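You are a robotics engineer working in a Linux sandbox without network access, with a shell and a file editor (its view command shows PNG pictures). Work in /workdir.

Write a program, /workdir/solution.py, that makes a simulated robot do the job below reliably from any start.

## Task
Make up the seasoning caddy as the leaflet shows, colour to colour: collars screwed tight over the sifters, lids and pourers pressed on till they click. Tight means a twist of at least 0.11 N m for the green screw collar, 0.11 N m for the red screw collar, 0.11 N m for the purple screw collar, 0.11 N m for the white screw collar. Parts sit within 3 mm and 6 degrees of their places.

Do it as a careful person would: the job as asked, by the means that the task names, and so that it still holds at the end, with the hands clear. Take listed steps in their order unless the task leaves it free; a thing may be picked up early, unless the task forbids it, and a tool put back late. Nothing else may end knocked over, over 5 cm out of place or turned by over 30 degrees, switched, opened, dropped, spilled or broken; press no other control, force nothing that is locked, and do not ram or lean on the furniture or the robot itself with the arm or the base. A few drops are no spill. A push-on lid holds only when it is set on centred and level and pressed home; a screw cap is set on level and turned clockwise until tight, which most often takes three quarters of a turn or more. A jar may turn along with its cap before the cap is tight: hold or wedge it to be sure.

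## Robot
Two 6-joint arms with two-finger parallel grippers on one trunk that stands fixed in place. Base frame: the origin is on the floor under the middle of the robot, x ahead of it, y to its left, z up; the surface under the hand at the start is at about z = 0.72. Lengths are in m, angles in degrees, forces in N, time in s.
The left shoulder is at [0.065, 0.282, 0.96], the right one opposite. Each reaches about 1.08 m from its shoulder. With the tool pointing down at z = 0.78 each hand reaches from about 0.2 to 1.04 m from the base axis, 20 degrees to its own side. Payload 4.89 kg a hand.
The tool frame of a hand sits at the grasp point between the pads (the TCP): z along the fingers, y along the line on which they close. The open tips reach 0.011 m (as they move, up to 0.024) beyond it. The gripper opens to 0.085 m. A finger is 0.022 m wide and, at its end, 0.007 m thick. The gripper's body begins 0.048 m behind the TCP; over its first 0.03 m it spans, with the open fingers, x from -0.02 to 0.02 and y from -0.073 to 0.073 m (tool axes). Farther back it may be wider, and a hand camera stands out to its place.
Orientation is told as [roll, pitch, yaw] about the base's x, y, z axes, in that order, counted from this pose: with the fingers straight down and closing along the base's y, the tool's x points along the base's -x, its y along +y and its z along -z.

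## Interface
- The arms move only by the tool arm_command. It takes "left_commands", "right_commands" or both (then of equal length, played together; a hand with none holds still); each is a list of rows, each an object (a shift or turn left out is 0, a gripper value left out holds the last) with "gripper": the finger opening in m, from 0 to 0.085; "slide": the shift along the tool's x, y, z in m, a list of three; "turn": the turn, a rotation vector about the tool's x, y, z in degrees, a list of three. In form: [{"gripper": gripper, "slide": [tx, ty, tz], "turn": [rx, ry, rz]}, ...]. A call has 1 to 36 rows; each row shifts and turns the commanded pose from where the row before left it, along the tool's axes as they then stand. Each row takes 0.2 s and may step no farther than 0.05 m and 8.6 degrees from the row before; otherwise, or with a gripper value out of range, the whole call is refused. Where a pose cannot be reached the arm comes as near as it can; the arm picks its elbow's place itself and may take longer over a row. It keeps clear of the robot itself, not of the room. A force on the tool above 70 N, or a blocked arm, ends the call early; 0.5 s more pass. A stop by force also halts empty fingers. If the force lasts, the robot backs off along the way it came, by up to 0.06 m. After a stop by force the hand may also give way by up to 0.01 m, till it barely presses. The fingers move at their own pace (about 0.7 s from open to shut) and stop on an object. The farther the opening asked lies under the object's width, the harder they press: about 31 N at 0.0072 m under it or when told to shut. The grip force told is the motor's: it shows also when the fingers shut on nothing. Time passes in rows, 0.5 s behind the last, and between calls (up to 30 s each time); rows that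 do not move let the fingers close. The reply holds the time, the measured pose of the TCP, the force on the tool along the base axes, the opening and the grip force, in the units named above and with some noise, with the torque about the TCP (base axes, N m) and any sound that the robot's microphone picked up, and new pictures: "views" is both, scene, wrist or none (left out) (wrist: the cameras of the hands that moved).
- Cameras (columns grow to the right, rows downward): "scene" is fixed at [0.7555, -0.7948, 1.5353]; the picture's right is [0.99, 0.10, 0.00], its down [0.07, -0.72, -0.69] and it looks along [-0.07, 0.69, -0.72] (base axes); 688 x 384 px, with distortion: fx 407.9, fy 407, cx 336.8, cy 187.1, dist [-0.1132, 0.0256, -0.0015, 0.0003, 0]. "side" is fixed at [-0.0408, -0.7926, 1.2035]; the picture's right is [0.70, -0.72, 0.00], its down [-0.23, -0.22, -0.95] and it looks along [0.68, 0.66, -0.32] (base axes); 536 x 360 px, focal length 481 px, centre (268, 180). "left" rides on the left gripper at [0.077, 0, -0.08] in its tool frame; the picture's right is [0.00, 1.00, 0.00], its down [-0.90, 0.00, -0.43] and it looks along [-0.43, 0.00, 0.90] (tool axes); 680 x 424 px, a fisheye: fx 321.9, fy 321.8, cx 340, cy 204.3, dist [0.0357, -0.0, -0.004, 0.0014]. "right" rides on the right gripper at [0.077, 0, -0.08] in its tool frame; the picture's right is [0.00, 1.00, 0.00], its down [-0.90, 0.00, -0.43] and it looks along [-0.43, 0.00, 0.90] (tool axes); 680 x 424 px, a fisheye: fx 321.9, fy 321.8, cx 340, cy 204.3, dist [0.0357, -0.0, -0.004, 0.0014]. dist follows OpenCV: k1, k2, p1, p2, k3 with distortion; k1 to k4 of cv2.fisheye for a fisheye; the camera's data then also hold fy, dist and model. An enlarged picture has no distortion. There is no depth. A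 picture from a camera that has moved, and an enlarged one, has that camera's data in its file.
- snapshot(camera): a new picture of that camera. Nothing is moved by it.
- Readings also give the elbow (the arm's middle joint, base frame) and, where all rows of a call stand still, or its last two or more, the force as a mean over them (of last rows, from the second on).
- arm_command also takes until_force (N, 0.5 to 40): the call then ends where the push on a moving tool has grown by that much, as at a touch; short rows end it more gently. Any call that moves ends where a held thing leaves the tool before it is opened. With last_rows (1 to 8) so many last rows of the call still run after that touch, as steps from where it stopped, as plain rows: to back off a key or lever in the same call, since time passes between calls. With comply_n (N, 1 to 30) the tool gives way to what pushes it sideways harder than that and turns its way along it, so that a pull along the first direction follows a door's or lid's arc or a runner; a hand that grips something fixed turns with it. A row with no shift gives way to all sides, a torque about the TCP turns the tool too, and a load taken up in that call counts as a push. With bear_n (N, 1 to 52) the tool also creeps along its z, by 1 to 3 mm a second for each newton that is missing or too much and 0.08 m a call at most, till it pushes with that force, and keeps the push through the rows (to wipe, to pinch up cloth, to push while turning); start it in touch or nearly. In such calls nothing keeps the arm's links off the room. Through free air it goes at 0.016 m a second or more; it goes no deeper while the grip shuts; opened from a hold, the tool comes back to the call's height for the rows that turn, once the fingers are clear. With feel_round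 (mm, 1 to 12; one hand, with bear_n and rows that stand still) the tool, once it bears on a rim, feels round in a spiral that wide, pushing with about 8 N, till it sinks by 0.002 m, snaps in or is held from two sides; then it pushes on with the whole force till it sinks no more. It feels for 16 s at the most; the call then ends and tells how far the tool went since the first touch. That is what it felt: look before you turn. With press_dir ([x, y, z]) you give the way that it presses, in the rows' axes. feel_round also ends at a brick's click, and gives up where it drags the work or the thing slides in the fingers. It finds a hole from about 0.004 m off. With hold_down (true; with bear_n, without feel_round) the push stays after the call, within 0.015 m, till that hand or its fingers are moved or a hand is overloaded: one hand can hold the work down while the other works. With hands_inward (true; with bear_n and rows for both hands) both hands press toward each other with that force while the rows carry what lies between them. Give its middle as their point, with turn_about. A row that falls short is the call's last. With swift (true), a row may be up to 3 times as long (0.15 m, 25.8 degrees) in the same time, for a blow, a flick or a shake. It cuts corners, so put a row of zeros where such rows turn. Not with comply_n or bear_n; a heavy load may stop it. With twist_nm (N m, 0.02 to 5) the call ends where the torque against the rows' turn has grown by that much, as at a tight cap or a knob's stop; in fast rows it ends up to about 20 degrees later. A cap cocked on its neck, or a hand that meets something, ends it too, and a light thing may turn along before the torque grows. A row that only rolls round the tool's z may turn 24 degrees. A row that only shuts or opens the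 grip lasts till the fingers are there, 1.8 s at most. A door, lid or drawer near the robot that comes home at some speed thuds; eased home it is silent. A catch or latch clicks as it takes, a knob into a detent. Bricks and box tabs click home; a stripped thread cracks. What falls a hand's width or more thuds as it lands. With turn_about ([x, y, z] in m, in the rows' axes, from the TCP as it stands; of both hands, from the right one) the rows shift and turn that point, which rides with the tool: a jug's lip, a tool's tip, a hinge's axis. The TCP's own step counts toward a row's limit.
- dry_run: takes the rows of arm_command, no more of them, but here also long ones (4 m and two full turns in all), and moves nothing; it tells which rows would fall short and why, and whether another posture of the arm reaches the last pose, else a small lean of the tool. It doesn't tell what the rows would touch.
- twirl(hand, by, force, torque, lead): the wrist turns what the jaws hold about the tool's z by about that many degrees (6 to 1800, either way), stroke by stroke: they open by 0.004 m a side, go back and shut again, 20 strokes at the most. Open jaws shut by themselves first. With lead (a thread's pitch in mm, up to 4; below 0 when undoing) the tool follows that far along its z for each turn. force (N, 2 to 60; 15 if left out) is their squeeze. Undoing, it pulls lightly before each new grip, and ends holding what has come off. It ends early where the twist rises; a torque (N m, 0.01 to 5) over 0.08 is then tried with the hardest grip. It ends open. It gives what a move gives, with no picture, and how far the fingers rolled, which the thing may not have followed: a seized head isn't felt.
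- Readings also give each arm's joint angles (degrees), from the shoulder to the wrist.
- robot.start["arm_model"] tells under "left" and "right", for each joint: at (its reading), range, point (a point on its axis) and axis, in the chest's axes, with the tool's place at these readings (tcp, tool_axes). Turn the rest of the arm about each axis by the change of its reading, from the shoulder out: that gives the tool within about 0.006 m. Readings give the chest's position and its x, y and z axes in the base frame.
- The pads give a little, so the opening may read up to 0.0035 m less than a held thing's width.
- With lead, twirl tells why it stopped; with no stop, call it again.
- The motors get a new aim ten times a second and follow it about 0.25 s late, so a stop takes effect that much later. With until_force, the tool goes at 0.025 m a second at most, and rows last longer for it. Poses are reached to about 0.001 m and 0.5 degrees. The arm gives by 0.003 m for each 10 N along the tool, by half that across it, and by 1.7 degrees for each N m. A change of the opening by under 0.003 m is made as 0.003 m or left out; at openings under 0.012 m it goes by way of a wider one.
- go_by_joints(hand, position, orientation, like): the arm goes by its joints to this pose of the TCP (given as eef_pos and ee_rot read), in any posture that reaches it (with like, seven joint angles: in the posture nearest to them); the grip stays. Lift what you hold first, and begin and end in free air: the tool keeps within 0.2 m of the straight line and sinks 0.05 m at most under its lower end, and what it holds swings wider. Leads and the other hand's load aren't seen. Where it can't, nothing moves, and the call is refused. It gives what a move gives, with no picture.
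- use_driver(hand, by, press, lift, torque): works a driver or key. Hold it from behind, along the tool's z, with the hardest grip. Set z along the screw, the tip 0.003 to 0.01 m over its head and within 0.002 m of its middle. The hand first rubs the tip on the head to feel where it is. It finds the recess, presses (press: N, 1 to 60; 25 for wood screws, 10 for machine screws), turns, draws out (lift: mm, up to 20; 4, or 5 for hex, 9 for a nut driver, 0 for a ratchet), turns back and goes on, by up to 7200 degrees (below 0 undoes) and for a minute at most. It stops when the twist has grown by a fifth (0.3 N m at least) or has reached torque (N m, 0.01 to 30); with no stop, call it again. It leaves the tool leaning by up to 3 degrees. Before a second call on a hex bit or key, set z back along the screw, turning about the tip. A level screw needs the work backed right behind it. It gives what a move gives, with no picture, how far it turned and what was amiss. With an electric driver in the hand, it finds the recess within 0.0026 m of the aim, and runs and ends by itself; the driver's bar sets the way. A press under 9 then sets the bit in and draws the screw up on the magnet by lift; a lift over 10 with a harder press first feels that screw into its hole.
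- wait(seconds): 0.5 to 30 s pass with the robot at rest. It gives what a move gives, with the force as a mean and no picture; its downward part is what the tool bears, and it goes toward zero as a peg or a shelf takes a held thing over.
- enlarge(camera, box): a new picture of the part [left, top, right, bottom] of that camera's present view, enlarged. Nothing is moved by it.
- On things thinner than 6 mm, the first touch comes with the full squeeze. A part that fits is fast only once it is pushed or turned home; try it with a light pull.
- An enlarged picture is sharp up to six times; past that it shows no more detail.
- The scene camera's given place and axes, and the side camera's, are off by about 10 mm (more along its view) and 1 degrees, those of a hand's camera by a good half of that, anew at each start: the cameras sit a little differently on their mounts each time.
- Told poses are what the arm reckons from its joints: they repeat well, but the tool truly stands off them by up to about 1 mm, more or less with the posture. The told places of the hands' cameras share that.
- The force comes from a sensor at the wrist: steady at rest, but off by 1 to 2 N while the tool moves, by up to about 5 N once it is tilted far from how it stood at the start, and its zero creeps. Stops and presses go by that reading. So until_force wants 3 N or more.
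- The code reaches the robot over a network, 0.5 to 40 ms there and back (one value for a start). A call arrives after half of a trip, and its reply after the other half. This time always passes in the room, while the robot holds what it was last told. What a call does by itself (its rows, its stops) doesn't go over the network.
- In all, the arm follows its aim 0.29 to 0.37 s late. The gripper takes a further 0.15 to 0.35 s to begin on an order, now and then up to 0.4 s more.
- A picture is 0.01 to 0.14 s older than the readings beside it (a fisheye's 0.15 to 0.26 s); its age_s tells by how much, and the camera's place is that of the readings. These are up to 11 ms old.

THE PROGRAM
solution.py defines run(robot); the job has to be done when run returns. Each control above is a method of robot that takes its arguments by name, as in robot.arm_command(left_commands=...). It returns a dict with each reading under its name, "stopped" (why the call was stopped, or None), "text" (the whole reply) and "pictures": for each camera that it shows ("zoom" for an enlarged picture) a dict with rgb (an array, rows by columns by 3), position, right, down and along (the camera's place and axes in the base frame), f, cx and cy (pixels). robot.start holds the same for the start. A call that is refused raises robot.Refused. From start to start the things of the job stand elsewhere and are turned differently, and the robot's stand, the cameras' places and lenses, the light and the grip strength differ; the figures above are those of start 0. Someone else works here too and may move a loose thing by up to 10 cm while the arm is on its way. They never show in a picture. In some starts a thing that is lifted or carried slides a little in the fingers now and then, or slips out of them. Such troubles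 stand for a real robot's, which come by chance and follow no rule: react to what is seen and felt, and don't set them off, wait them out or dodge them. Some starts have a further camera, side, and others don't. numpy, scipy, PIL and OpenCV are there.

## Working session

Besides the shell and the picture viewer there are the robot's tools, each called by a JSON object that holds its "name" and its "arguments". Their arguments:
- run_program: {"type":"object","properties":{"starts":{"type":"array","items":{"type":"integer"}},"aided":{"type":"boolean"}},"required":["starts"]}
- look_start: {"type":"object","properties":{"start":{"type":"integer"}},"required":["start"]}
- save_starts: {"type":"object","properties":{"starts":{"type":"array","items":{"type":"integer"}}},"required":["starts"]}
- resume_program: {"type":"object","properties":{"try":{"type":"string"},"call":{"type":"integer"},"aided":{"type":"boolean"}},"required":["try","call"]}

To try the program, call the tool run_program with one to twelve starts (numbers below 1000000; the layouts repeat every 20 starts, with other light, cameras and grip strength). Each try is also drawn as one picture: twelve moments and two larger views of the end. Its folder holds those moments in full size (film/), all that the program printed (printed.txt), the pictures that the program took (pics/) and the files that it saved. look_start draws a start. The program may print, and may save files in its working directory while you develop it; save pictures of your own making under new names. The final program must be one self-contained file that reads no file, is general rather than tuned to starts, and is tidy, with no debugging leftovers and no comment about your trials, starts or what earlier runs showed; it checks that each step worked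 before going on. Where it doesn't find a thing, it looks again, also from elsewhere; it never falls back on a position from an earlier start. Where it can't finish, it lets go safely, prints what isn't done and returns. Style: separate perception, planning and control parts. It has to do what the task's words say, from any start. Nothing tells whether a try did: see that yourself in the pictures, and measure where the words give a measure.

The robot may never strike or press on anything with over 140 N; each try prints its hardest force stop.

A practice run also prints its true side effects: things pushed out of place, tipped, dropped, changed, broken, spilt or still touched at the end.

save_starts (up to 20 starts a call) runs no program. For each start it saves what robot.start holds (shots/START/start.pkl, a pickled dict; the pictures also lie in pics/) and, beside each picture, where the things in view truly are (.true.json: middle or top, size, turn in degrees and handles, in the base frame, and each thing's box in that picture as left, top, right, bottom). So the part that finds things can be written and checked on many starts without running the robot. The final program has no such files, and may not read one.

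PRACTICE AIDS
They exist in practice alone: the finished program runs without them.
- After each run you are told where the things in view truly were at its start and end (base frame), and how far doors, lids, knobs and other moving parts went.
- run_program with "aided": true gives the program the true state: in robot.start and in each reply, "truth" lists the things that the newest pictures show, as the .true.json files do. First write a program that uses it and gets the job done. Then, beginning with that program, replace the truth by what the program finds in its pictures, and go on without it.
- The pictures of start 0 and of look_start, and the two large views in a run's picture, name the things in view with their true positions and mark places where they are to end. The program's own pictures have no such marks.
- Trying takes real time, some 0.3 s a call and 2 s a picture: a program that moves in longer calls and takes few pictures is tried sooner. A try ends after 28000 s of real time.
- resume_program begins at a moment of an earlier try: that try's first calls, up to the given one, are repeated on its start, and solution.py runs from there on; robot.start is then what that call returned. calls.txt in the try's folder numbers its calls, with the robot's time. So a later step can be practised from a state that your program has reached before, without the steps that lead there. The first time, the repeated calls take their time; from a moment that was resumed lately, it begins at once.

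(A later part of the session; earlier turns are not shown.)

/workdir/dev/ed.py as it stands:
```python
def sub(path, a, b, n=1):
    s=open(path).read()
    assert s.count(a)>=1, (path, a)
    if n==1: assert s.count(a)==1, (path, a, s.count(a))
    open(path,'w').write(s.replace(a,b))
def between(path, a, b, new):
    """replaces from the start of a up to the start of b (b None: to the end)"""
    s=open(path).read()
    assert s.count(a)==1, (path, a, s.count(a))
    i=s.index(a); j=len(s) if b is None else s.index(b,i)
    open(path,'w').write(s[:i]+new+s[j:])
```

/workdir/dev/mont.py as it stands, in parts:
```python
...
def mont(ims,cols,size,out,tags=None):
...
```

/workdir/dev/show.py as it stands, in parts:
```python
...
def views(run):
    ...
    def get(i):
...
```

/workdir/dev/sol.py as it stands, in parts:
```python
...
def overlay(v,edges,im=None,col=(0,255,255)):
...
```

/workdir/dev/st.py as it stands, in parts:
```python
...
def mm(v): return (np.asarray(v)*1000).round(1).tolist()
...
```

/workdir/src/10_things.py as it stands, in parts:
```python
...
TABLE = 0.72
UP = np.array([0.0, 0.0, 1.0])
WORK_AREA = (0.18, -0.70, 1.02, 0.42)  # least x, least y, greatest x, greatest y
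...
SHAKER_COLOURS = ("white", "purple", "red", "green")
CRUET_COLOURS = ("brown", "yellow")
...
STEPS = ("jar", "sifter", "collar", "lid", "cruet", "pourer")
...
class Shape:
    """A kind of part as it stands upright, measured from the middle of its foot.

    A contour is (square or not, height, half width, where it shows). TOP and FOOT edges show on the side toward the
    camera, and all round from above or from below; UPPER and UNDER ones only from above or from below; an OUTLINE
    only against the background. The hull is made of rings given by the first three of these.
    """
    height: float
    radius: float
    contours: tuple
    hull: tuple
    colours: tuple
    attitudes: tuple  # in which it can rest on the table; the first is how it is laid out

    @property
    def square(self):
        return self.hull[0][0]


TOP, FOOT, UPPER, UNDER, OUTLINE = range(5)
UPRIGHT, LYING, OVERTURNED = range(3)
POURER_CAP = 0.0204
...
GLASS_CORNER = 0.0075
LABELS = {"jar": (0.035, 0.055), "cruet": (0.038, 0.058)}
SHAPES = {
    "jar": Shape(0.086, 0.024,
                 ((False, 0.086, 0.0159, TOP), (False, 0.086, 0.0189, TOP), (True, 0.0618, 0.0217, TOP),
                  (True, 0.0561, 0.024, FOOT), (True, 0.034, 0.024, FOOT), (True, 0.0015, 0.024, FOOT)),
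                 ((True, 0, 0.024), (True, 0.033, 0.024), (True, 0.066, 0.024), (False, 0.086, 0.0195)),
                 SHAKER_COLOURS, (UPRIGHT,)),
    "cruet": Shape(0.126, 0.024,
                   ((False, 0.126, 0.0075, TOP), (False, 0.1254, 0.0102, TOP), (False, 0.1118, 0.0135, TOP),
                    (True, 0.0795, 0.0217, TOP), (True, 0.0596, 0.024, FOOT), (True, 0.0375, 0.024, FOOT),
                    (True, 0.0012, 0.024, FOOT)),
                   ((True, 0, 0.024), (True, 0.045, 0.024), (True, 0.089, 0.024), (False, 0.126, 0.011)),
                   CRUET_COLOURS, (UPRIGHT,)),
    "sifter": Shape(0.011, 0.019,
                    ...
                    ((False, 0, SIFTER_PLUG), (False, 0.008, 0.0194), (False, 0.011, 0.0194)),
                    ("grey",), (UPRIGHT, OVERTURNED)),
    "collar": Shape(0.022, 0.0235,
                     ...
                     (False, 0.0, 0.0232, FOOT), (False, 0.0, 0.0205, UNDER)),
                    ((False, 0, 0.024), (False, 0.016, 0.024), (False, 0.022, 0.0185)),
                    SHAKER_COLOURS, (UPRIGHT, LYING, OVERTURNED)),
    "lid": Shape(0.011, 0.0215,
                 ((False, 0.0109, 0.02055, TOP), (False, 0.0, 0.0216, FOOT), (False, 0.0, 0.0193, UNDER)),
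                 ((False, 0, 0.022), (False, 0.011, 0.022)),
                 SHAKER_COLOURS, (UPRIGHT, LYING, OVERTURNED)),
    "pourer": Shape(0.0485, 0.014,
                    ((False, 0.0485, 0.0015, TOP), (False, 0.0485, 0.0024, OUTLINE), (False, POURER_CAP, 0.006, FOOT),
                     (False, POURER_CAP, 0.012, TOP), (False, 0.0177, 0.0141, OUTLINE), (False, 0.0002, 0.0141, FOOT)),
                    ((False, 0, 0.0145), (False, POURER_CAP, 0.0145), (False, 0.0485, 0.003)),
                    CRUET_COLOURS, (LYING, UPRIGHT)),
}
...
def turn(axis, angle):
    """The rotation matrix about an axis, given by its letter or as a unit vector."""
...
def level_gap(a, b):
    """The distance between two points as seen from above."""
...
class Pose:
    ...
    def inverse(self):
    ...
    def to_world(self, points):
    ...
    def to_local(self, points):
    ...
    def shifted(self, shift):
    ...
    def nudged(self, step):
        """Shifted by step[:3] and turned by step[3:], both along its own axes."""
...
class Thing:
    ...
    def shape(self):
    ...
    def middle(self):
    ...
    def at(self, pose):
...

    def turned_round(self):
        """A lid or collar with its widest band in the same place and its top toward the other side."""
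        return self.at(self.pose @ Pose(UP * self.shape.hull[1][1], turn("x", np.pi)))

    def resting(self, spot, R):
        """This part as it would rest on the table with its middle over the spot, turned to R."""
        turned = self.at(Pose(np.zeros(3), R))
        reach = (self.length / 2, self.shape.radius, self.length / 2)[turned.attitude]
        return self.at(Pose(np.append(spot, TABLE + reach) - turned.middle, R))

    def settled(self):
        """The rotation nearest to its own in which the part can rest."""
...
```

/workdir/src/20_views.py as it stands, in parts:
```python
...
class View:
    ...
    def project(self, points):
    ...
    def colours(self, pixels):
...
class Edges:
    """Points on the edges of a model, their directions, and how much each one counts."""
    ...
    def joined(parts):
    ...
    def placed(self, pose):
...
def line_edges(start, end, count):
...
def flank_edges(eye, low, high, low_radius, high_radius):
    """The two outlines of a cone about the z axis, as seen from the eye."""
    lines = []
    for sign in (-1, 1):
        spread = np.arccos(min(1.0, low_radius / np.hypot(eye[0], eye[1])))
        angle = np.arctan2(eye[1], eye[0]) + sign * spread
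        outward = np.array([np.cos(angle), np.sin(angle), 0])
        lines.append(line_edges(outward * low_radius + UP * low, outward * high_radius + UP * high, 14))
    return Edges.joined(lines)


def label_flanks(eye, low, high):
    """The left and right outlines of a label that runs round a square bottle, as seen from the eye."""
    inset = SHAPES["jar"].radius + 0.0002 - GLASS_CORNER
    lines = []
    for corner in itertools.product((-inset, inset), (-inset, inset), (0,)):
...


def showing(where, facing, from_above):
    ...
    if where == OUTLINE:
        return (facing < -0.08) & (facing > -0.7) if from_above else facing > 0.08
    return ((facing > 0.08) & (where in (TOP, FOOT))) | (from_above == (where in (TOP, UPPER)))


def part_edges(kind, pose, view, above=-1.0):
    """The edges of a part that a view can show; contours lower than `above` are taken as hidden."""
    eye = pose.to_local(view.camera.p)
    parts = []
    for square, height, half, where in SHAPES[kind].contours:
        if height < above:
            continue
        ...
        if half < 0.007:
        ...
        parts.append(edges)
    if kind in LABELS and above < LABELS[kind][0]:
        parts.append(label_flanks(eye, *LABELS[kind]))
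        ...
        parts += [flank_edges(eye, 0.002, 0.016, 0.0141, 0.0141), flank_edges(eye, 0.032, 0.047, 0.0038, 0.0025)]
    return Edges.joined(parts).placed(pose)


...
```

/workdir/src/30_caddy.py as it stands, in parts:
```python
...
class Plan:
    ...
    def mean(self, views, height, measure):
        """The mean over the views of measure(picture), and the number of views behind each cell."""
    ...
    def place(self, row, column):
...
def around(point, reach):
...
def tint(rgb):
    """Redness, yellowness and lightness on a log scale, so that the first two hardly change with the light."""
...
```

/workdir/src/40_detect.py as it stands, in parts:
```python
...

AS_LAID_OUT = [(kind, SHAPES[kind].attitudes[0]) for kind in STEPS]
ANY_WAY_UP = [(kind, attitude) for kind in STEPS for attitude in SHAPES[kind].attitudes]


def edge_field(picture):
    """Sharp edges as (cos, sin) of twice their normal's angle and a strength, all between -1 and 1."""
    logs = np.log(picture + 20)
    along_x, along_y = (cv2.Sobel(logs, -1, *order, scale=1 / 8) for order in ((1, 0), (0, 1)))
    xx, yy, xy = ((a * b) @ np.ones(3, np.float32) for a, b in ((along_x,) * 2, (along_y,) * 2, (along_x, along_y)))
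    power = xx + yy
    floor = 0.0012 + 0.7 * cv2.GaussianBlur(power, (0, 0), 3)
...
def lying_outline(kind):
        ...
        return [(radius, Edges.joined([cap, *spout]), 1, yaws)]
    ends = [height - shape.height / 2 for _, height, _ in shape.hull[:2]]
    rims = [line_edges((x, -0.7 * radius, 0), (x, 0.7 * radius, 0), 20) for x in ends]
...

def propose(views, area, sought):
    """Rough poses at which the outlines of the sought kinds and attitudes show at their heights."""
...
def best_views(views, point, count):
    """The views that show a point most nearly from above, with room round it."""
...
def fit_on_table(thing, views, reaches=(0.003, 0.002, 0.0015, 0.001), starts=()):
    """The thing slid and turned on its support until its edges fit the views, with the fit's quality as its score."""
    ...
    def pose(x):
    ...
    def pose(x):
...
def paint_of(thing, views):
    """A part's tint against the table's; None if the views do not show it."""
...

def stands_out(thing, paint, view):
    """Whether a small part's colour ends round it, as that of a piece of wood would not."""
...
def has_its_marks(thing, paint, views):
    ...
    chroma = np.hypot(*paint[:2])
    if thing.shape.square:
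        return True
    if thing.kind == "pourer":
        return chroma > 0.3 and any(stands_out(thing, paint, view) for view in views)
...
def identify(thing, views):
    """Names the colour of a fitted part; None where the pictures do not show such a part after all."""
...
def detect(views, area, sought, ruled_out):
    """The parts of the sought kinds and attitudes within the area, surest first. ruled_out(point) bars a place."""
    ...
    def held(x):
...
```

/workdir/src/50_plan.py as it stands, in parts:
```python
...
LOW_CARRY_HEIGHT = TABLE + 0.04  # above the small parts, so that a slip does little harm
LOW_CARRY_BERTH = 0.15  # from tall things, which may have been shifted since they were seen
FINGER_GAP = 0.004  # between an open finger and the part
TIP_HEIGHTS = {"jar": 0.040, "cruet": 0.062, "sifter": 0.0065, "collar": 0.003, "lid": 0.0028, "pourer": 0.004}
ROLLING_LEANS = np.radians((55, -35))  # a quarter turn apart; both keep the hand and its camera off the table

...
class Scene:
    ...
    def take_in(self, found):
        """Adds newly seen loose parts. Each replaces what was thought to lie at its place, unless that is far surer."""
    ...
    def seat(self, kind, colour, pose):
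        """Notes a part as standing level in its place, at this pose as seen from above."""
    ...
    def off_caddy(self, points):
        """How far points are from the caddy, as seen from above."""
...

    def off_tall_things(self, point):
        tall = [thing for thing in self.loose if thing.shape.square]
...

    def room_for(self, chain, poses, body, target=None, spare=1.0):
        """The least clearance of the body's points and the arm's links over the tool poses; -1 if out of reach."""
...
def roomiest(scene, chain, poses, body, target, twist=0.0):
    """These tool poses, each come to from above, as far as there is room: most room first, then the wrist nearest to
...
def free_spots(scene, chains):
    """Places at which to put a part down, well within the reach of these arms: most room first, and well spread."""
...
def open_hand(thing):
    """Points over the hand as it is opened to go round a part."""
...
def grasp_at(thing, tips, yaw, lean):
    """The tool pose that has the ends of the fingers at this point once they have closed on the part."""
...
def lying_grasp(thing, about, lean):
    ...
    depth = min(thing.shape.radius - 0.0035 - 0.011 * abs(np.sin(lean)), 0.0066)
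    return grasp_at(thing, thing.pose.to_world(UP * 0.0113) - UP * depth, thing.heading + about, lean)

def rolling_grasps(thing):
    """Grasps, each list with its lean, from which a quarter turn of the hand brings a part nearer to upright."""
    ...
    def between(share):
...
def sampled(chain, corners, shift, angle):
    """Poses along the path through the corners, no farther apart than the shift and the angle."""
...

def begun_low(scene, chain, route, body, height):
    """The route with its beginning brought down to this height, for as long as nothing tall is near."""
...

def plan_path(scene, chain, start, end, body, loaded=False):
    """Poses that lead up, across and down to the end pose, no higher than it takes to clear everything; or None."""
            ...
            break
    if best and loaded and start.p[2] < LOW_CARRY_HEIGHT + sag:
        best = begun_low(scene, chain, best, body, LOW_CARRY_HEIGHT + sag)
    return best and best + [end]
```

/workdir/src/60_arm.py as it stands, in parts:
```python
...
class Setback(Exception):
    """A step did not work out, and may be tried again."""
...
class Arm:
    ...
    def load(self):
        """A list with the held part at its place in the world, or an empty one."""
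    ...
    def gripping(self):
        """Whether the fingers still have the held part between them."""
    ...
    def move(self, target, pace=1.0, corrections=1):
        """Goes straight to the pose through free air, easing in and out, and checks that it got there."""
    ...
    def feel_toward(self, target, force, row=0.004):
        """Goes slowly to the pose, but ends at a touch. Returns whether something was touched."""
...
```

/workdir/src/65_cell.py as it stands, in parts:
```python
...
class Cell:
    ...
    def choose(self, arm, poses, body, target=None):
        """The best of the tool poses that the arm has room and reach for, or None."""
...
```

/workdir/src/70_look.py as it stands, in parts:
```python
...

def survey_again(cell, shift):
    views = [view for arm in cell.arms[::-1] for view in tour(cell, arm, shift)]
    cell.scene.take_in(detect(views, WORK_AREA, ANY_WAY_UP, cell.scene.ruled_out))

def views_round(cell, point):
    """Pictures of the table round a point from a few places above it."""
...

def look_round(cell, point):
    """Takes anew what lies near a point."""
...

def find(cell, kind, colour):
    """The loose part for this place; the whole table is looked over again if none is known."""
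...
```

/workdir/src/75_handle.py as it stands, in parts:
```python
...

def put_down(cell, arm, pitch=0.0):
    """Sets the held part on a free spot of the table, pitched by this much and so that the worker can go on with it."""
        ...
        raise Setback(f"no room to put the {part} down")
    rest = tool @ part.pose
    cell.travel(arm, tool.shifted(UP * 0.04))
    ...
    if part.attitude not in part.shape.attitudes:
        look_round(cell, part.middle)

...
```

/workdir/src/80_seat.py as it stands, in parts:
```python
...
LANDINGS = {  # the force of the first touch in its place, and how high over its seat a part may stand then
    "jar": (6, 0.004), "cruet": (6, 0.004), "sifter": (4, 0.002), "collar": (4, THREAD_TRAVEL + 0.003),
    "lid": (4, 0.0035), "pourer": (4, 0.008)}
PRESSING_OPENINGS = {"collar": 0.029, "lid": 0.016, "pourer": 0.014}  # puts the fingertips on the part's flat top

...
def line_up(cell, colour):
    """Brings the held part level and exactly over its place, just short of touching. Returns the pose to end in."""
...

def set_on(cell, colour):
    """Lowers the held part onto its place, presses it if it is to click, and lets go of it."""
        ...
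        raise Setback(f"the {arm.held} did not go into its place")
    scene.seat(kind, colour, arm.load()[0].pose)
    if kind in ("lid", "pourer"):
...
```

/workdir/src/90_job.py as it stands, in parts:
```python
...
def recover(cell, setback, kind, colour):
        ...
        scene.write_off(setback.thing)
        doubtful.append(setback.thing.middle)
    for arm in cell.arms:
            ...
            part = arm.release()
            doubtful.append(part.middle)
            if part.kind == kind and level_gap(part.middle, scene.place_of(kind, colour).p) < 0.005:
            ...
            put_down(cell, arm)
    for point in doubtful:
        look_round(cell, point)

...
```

```bash
cd /workdir && export PYTHONPATH=$PYTHONPATH:dev && cat > /tmp/p.py <<'E'
from ed import *
T='src/10_things.py'
between(T,'    A contour is (square or not','    """\n    height: float','''    A contour is (square or not, height, half width, where it shows). SIDE edges show on the side toward the camera;
    so do TOP and FOOT edges, and all round from above or from below; UPPER and UNDER ones only from above or from
    below; an OUTLINE only against the background. The hull is made of rings given by the first three of these.
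''')
sub(T,'''    hull: tuple
    colours: tuple
''','''    hull: tuple
    band: tuple  # the heights between which its side is most plainly seen; on a bottle, those of the label
    colours: tuple
''')
sub(T,'TOP, FOOT, UPPER, UNDER, OUTLINE = range(5)','SIDE, TOP, FOOT, UPPER, UNDER, OUTLINE = range(6)')
sub(T,'''LABELS = {"jar": (0.035, 0.055), "cruet": (0.038, 0.058)}
''','''FILL_HALF = 0.0217
''')
sub(T,'(True, 0.0618, 0.0217, TOP)','(True, 0.0618, FILL_HALF, TOP)')
sub(T,'(True, 0.0795, 0.0217, TOP), (True, 0.0596, 0.024, FOOT), (True, 0.0375, 0.024, FOOT)','(True, 0.0795, FILL_HALF, TOP), (True, 0.0596, 0.024, SIDE), (True, 0.0375, 0.024, SIDE)')
sub(T,'(True, 0.0561, 0.024, FOOT), (True, 0.034, 0.024, FOOT)','(True, 0.0561, 0.024, SIDE), (True, 0.034, 0.024, SIDE)')
sub(T,'                 SHAKER_COLOURS, (UPRIGHT,)),','                 (0.034, 0.0561), SHAKER_COLOURS, (UPRIGHT, LYING)),')
sub(T,'CRUET_COLOURS, (UPRIGHT,)),','(0.0375, 0.0596), CRUET_COLOURS, (UPRIGHT, LYING)),')
sub(T,'("grey",), (UPRIGHT, OVERTURNED)),','(0.008, 0.011), ("grey",), (UPRIGHT, OVERTURNED)),')
sub(T,'''0.0185)),
                    SHAKER_COLOURS''','''0.0185)),
                    (0, 0.016), SHAKER_COLOURS''')
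sub(T,'''0.022)),
                 SHAKER_COLOURS''','''0.022)),
                 (0, 0.011), SHAKER_COLOURS''')
sub(T,'CRUET_COLOURS, (LYING, UPRIGHT)),','(0, POURER_CAP), CRUET_COLOURS, (LYING, UPRIGHT)),')
sub(T,'''(False, 0.0002, 0.0141, FOOT)),''','''(False, 0.0002, 0.0141, FOOT),
                     (False, 0.0012, 0.0105, UNDER)),''')
between(T,'    def turned_round(self):','    def resting','''    def turned_round(self):
        """This part with its band in the same place and its top toward the other side."""
        return self.at(self.pose @ Pose(UP * sum(self.shape.band), turn("x", np.pi)))

''')
V='src/20_views.py'
between(V,'def label_flanks','    lines = []\n    for corner','''def square_flanks(eye, low, high, half):
    """The left and right outlines of a square prism with rounded corners, as seen from the eye."""
    inset = half - GLASS_CORNER
''')
between(V,'    return ((facing > 0.08) & (where in (TOP, FOOT)))','def part_edges','''    all_round = where in ((TOP, UPPER) if from_above else (FOOT, UNDER))
    return all_round | ((facing > 0.08) & (where in (SIDE, TOP, FOOT)))


def spout_flanks(eye):
    """The outlines of a pourer's spout, as far as its cap does not hide them."""
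    edges = flank_edges(eye, 0.032, 0.047, 0.0038, 0.0025)
    if eye[2] < POURER_CAP:
        crossing = eye + (edges.points - eye) * (POURER_CAP - eye[2]) / (edges.points[:, 2:] - eye[2])
        edges.weights *= np.hypot(*crossing[:, :2].T) > SHAPES["pourer"].radius
    return edges


''')
between(V,'''    eye = pose.to_local(view.camera.p)
    parts = []''','        if height < above','''    shape, eye = SHAPES[kind], pose.to_local(view.camera.p)
    parts = []
    for square, height, half, where in shape.contours:
''')
between(V,'    if kind in LABELS','    return Edges.joined(parts).placed(pose)','''    if shape.square and above < shape.band[0]:
        flanks = [square_flanks(eye, shape.band[0] + 0.001, shape.band[1] - 0.001, shape.radius + 0.0002)]
        if abs(pose.R[2, 2]) < 0.5:
            flanks.append(square_flanks(eye, 0.008, shape.band[0] - 0.004, FILL_HALF))
        parts.append(Edges.joined(flanks))
        parts[-1].weights *= np.hypot(*eye[:2]) > 0.05
    if kind == "pourer":
        parts += [flank_edges(eye, 0.002, 0.016, 0.0141, 0.0141), spout_flanks(eye)]
''')
D='src/40_detect.py'
between(D,'    ends = [height - shape.height / 2','def propose','''    ends = np.subtract(shape.band, shape.height / 2)
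    rims = [line_edges((x, -0.7 * radius, 0), (x, 0.7 * radius, 0), 20) for x in ends]
    flanks = [line_edges((ends[0], y, 0), (ends[1], y, 0), 10) for y in (-radius, radius)]
    heights = (2 * radius, 1.8 * radius) if shape.square else (1.85 * radius, radius)
    return [(heights[0], Edges.joined(rims), 0.6, yaws), (heights[1], Edges.joined(flanks), 0.4, yaws)]


''')
P='src/50_plan.py'
sub(P,'''ROLLING_LEANS = ''','''LYING_GRIPS = {"jar": 0.035, "cruet": 0.055, "collar": 0.0125, "lid": 0.0113, "pourer": 0.013}  # from the foot
ROLLING_LEANS = ''')
sub(P,'''    return grasp_at(thing, thing.pose.to_world(UP * 0.0113) - UP * depth, thing.heading + about, lean)''','''    tips = thing.pose.to_world(UP * LYING_GRIPS[thing.kind]) - UP * depth
    return grasp_at(thing, tips, thing.heading + about, lean)''')
E
python3 /tmp/p.py; grep -n "LABELS\|label_flanks" src/*; cat > dev/t17.py <<'E'
# t17.py RUN,first,count,x,y: lying bottles near a point
from st import *
A=('up','ly','ov'); ims=[]
for spec in sys.argv[1:]:
    run,a,n,x,y=spec.split(','); L,get=views('runs/'+run); V=[get(i) for i in range(int(a),int(a)+int(n))]; p=np.array([float(x),float(y),TABLE])
    t0=time.time(); D=detect(V,around(p,.17),ANY_WAY_UP,lambda p:False)
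    print(spec,round(time.time()-t0,1),[f"{d}/{A[d.attitude]} {d.middle[0]:.3f} {d.middle[1]:.3f} {d.score:.2f}" for d in D])
    best=None
    for g in propose(V,around(p,.12),[('jar',LYING),('cruet',LYING)]):
        if level_gap(g.middle,p)>.04: continue
        S=best_views(V,g.middle,5)
        if not S: continue
        t=fit_on_table(g,S); q=np.median([fit_on_table(t,[v],(0.002,0.0015,0.001)).score for v in S[:3]]); P=paint_of(t,S)
        if t.score>.3: print('   ',t.kind,A[t.attitude],mm(t.middle)[:2],round(np.degrees(t.heading)),'g %.2f fit %.2f q %.2f'%(g.score,t.score,q),identify(t,S),None if P is None else P.astype(float).round(2),len(S))
        if best is None or g.score+q>best[0]: best=(g.score+q,t,S)
    if best:
        for v in best[2][:2]:
            im=overlay(v,part_edges(best[1].kind,best[1].pose,v)); c=v.project(best[1].middle).astype(int); ims.append(cv2.getRectSubPix(im,(300,300),tuple(map(float,c))))
mont(ims,4,400,'v/a.png',None)
E
python3 dev/t17.py 025_start39,31,3,0.313,-0.46 025_start39,34,15,0.313,-0.46 025_start39,49,14,0.313,-0.46
```

```text
025_start39,31,3,0.313,-0.46 18.1 ['white jar/ly 0.313 -0.460 1.21', 'yellow cruet/up 0.372 -0.298 1.05']
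    jar ly [312.2, -463.5] 78 g 0.67 fit 0.52 q 0.52 white [0.02 0.03 0.28] 1
    cruet ly [309.4, -476.7] -102 g 0.67 fit 0.40 q 0.40 None [0.01 0.02 0.27] 1
    cruet ly [315.3, -448.5] 78 g 0.64 fit 0.31 q 0.34 None [0.01 0.02 0.5 ] 2
    jar ly [312.8, -460.3] -102 g 0.67 fit 0.54 q 0.54 white [0.   0.01 0.28] 1
    cruet ly [315.3, -448.5] 78 g 0.67 fit 0.31 q 0.34 None [0.01 0.02 0.49] 2
    cruet ly [309.4, -476.7] -102 g 0.64 fit 0.40 q 0.40 None [0.01 0.02 0.27] 1
025_start39,34,15,0.313,-0.46 20.2 ['white jar/ly 0.313 -0.460 1.14', 'yellow cruet/up 0.371 -0.298 1.10']
    jar ly [312.2, -463.3] 79 g 0.61 fit 0.47 q 0.46 white [0.01 0.03 0.57] 1
    jar ly [301.2, -490.5] 78 g 0.41 fit 0.31 q 0.31 white [-0.04 -0.02  0.17] 1
    cruet ly [309.5, -476.5] -102 g 0.61 fit 0.43 q 0.43 None [0.01 0.03 0.56] 1
    jar ly [312.9, -459.9] -102 g 0.61 fit 0.53 q 0.51 white [0.01 0.03 0.57] 1
    cruet ly [309.5, -476.5] -102 g 0.61 fit 0.43 q 0.43 None [0.01 0.03 0.56] 1
    cruet ly [304.7, -473.5] 79 g 0.39 fit 0.31 q 0.31 None [-0.04 -0.01  0.15] 1
025_start39,49,14,0.313,-0.46 33.3 ['white jar/ly 0.313 -0.460 1.39', 'yellow cruet/up 0.372 -0.298 1.08']
    jar ly [312.9, -459.7] -102 g 0.67 fit 0.64 q 0.72 white [0.02 0.03 0.57] 2
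    cruet ly [309.4, -476.3] -102 g 0.65 fit 0.30 q 0.36 None [0.02 0.04 0.54] 2
    jar ly [311.8, -464.8] 78 g 0.67 fit 0.38 q 0.43 white [0.02 0.03 0.58] 2
    cruet ly [309.4, -476.5] -102 g 0.66 fit 0.32 q 0.36 None [0.02 0.04 0.55] 2
```

View /workdir/v/a.png

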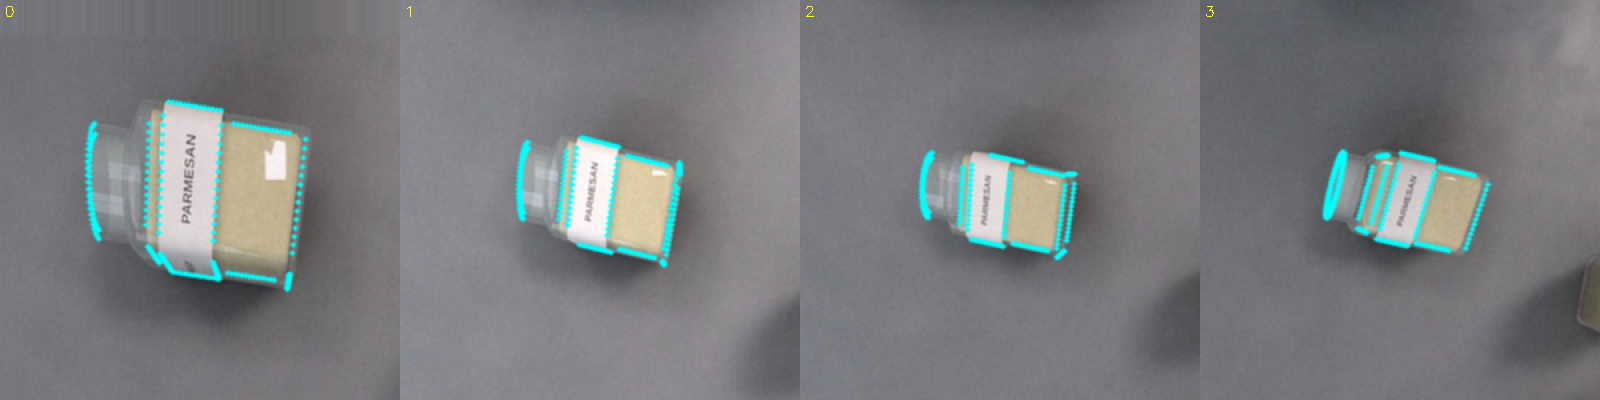

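```bash
cd /workdir && export PYTHONPATH=$PYTHONPATH:dev && cat > /tmp/p.py <<'E'
from ed import *
V='src/20_views.py'
between(V,'    if shape.square and above < shape.band[0]:','    if kind == "pourer":','''    if shape.square and above < shape.band[0]:
        flanks = [square_flanks(eye, shape.band[0] + 0.001, shape.band[1] - 0.001, shape.radius + 0.0002)]
        if lying:
            flanks.append(square_flanks(eye, 0.008, shape.band[0] - 0.004, FILL_HALF))
        parts.append(Edges.joined(flanks))
        parts[-1].weights *= np.hypot(*eye[:2]) > 0.05
''')
sub(V,'''    parts = []
    for square, height, half, where in shape.contours:
''','''    lying = abs(pose.R[2, 2]) < 0.5
    parts = []
    for square, height, half, where in shape.contours + (FILL_FOOT,) * int(shape.square and lying):
''')
sub('src/10_things.py','''FILL_HALF = 0.0217
''','''FILL_HALF = 0.0217
FILL_FOOT = (True, 0.004, FILL_HALF, FOOT)  # shows plainly only while a bottle lies on its side
''')
D='src/40_detect.py'
between(D,'AS_LAID_OUT =','def edge_field','''AS_LAID_OUT = [(kind, SHAPES[kind].attitudes[0]) for kind in STEPS]


def after_a_fall(fallen):
    """The kinds and attitudes to look for where a part of this kind may have fallen; one bottle can fell another."""
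    return AS_LAID_OUT + [(kind, attitude) for kind, shape in SHAPES.items() for attitude in shape.attitudes[1:]
                          if kind == fallen or (shape.square and SHAPES[fallen].square)]


''')
sub(D,'''def stands_out(thing''','''def filled_at_foot(thing, views):
    """Whether a lying bottle shows its contents toward the end that is taken for its foot, and not toward the other."""
    spots = thing.pose.to_world(np.outer((0.012, sum(thing.shape.band) - 0.012), UP)) + UP * 0.012
    foot, top = np.mean([tint(view.colours(view.project(spots)[None]))[0, :, 1] for view in views], axis=0)
    return foot > top + 0.05


def stands_out(thing''')
sub(D,'''    if thing.shape.square:
        return True
''','''    if thing.shape.square:
        return thing.attitude == UPRIGHT or filled_at_foot(thing, views)
''')
L='src/70_look.py'
sub(L,'def survey_again(cell, shift):','def survey_again(cell, shift, kind):')
sub(L,'detect(views, WORK_AREA, ANY_WAY_UP,','detect(views, WORK_AREA, after_a_fall(kind),')
sub(L,'survey_again(cell, shift)\n','survey_again(cell, shift, kind)\n')
between(L,'def look_round(cell, point):','def find(cell','''def look_round(cell, thing):
    """Takes anew what lies near the place where a part last was."""
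    views = views_round(cell, thing.middle)
    if views:
        cell.scene.take_in(detect(views, around(thing.middle, 0.17), after_a_fall(thing.kind), cell.scene.ruled_out))


''')
H='src/75_handle.py'
sub(H,'look_round(cell, part.middle)','look_round(cell, part)')
between(H,'def put_down(','    rest = tool @ part.pose','''def resting_place(cell, arm, pitch):
    """The tool pose that sets the held part on a free spot, pitched by this much and handy for the worker; or None."""
    scene, part, worker = cell.scene, arm.held, cell.worker
    attitude = part.at(arm.pose.nudged((0, 0, 0, 0, pitch, 0)) @ part.pose).settled()

    def handy(thing):
        if thing.attitude == UPRIGHT or thing.attitude not in thing.shape.attitudes:
            return True
        return any(roomiest(scene, worker.chain, grasps[::3], open_hand(thing), None)
                   for grasps, _ in rolling_grasps(thing))

    for spot in free_spots(scene, {arm.chain, worker.chain}):
        rests = [part.resting(spot, turn("z", angle) @ attitude) for angle in np.radians(np.arange(0, 360, 20))]
        tool = cell.choose(arm, [rest.pose @ part.pose.inverse() for rest in rests if handy(rest)], open_hand(part))
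        if tool:
            return tool
    return None


def put_down(cell, arm, pitch=0.0):
    """Sets the held part on the table, pitched by this much if there is room for that."""
    scene, part = cell.scene, arm.held
    tool = resting_place(cell, arm, pitch) or resting_place(cell, arm, 0.0)
    if tool is None:
        raise Setback(f"no room to put the {part} down")
''')
J='src/90_job.py'
sub(J,'doubtful.append(setback.thing.middle)','doubtful.append(setback.thing)')
sub(J,'doubtful.append(part.middle)','doubtful.append(part)')
sub(J,'''    for point in doubtful:
        look_round(cell, point)''','''    for thing in doubtful:
        look_round(cell, thing)''')
S='src/80_seat.py'
sub(S,'''PRESSING_OPENINGS =''','''RETOUCHES = [np.zeros(3)] + [0.0007 * turn("z", angle)[:, 0] for angle in np.radians((0, 180, 60, 240, 120, 300))]
PRESSING_OPENINGS =''')
between(S,'def set_on(cell, colour):','    scene.seat(kind, colour, arm.load()','''def lower_into(arm, end):
    """Lowers the held part until it rests in its place. Where it meets the rim, it is tried a hair to the side."""
    force, highest = LANDINGS[arm.held.kind]
    rise = UP * (arm.aim.p[2] - end.p[2])
    for aside in RETOUCHES:
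        arm.move(end.shifted(aside + rise))
        if not (arm.feel_toward(end.shifted(aside - UP * 0.004), force, row=0.002) and arm.gripping()):
            break
        if arm.pose.p[2] - end.p[2] < highest:
            return
    raise Setback(f"the {arm.held} did not go into its place")


def set_on(cell, colour):
    """Sets the held part on its place, presses it if it is to click, and lets go of it."""
    arm, scene = cell.worker, cell.scene
    kind = arm.held.kind
    end = line_up(cell, colour)
    arm.heard = ""
    lower_into(arm, end)
''')
P='src/50_plan.py'
sub(P,'''LOW_CARRY_BERTH = 0.15  # from tall things, which may have been shifted since they were seen
''','''LOW_CARRY_BERTH = 0.05  # from tall things
CADDY_BERTH = 0.15  # from where the caddy was last seen, on the way to it with a part
''')
between(P,'def begun_low(','def plan_path','''def begun_low(scene, chain, route, body, height, berth):
    """The route with its beginning brought down to this height, for as long as it stays this far from the caddy and
    nothing tall is near."""
    def lowered(pose):
        return pose.shifted(UP * (height - pose.p[2]))

    def safe(pose):
        return (scene.off_caddy(pose.p) > berth and scene.off_bottles(pose.p) > LOW_CARRY_BERTH
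                and scene.room_for(chain, [lowered(pose)], body, spare=0.4) > 0.008)

    if not safe(route[0]):
        return route
    for count in range(1, len(route)):
        leg = sampled(chain, route[count - 1:count + 1], 0.02, 0.2)
        reached = list(itertools.takewhile(safe, leg))
        if len(reached) < len(leg):
            return [*map(lowered, route[:count] + reached[-1:]), *reached[-1:], *route[count:]]
    return [*map(lowered, route)]


''')
between(P,'    if best and loaded and start.p[2]','    return best and best + [end]','''    low = LOW_CARRY_HEIGHT + sag
    berth = LOW_CARRY_BERTH if scene.off_caddy(end.p) else CADDY_BERTH
    if best and loaded and start.p[2] < low:
        best = begun_low(scene, chain, best, body, low, berth)
    if best and loaded and end.p[2] < low + 0.02 < best[-1].p[2]:
        best = begun_low(scene, chain, best[::-1], body, low, berth)[::-1]
''')
between(P,'    def off_tall_things(','    def room_for','''    def off_bottles(self, point):
        """How far a point is from the nearest loose jar or cruet, as seen from above."""
        return min((level_gap(point, thing.middle) - thing.shape.radius for thing in self.loose if thing.shape.square),
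                   default=1.0)

''')
E
python3 /tmp/p.py; sed -i 's/ANY_WAY_UP/after_a_fall("jar")/' dev/t17.py; python3 dev/t17.py 025_start39,31,3,0.313,-0.46 025_start39,34,15,0.313,-0.46 025_start39,49,14,0.313,-0.46; sed -n '/^def plan_path/,$p' src/50_plan.py
```

```text
025_start39,31,3,0.313,-0.46 9.5 ['white jar/ly 0.313 -0.460 1.20', 'yellow cruet/up 0.372 -0.298 1.05']
    jar ly [312.1, -463.5] 78 g 0.67 fit 0.47 q 0.48 None [0.02 0.03 0.28] 1
    cruet ly [309.3, -476.8] -102 g 0.67 fit 0.37 q 0.37 None [0.01 0.02 0.27] 1
    jar ly [312.9, -460.2] -102 g 0.67 fit 0.55 q 0.54 white [0.   0.01 0.28] 1
    jar ly [316.4, -443.0] 78 g 0.37 fit 0.32 q 0.33 None [0.05 0.23 0.34] 2
    cruet ly [309.3, -476.8] -102 g 0.64 fit 0.37 q 0.37 None [0.01 0.02 0.27] 1
025_start39,34,15,0.313,-0.46 9.5 ['white jar/ly 0.313 -0.460 1.14', 'yellow cruet/up 0.371 -0.298 1.10']
    jar ly [312.2, -463.2] 79 g 0.61 fit 0.45 q 0.44 None [0.01 0.03 0.57] 1
    cruet ly [309.7, -476.7] -101 g 0.61 fit 0.35 q 0.34 None [0.01 0.03 0.56] 1
    jar ly [313.0, -460.0] -102 g 0.61 fit 0.52 q 0.53 white [0.01 0.03 0.57] 1
    cruet ly [309.5, -476.4] -102 g 0.61 fit 0.34 q 0.34 None [0.01 0.03 0.56] 1
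    cruet ly [304.6, -473.5] 79 g 0.39 fit 0.30 q 0.31 None [-0.04 -0.01  0.15] 1
025_start39,49,14,0.313,-0.46 12.3 ['white jar/ly 0.313 -0.460 1.32', 'yellow cruet/up 0.372 -0.298 1.08']
    jar ly [312.9, -459.7] -102 g 0.67 fit 0.58 q 0.65 white [0.02 0.03 0.57] 2
    cruet ly [309.3, -476.1] -102 g 0.65 fit 0.33 q 0.38 None [0.02 0.04 0.53] 2
    jar ly [311.8, -464.7] 78 g 0.67 fit 0.34 q 0.40 None [0.02 0.03 0.58] 2
    cruet ly [309.3, -476.1] -102 g 0.66 fit 0.33 q 0.38 None [0.02 0.04 0.53] 2
def plan_path(scene, chain, start, end, body, loaded=False):
    """Poses that lead up, across and down to the end pose, no higher than it takes to clear everything; or None."""
    sag = max(pose.p[2] - pose.to_world(body)[:, 2].min() for pose in (start, end))
    most, best = -0.003, None
    for height in CARRY_HEIGHT + sag + np.arange(0, 0.16, 0.03):
        first, last = (pose.shifted(UP * max(0, height - pose.p[2])) for pose in (start, end))
        needed = np.clip(scene.room_for(chain, [first, last], body, spare=0.4) - 0.002, 0.004, 0.02)
        routes = routes_round_caddy(scene, chain, first, last) if loaded else []
        for route in routes + plain_routes(scene, chain, first, last):
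            surplus = scene.room_for(chain, sampled(chain, route, 0.025, 0.25), body, spare=0.4) - needed
            if surplus > most:
                most, best = surplus, route
            if most >= 0:
                break
        if most >= 0:
            break
    low = LOW_CARRY_HEIGHT + sag
    berth = LOW_CARRY_BERTH if scene.off_caddy(end.p) else CADDY_BERTH
    if best and loaded and start.p[2] < low:
        best = begun_low(scene, chain, best, body, low, berth)
    if best and loaded and end.p[2] < low + 0.02 < best[-1].p[2]:
        best = begun_low(scene, chain, best[::-1], body, low, berth)[::-1]
    return best and best + [end]
```

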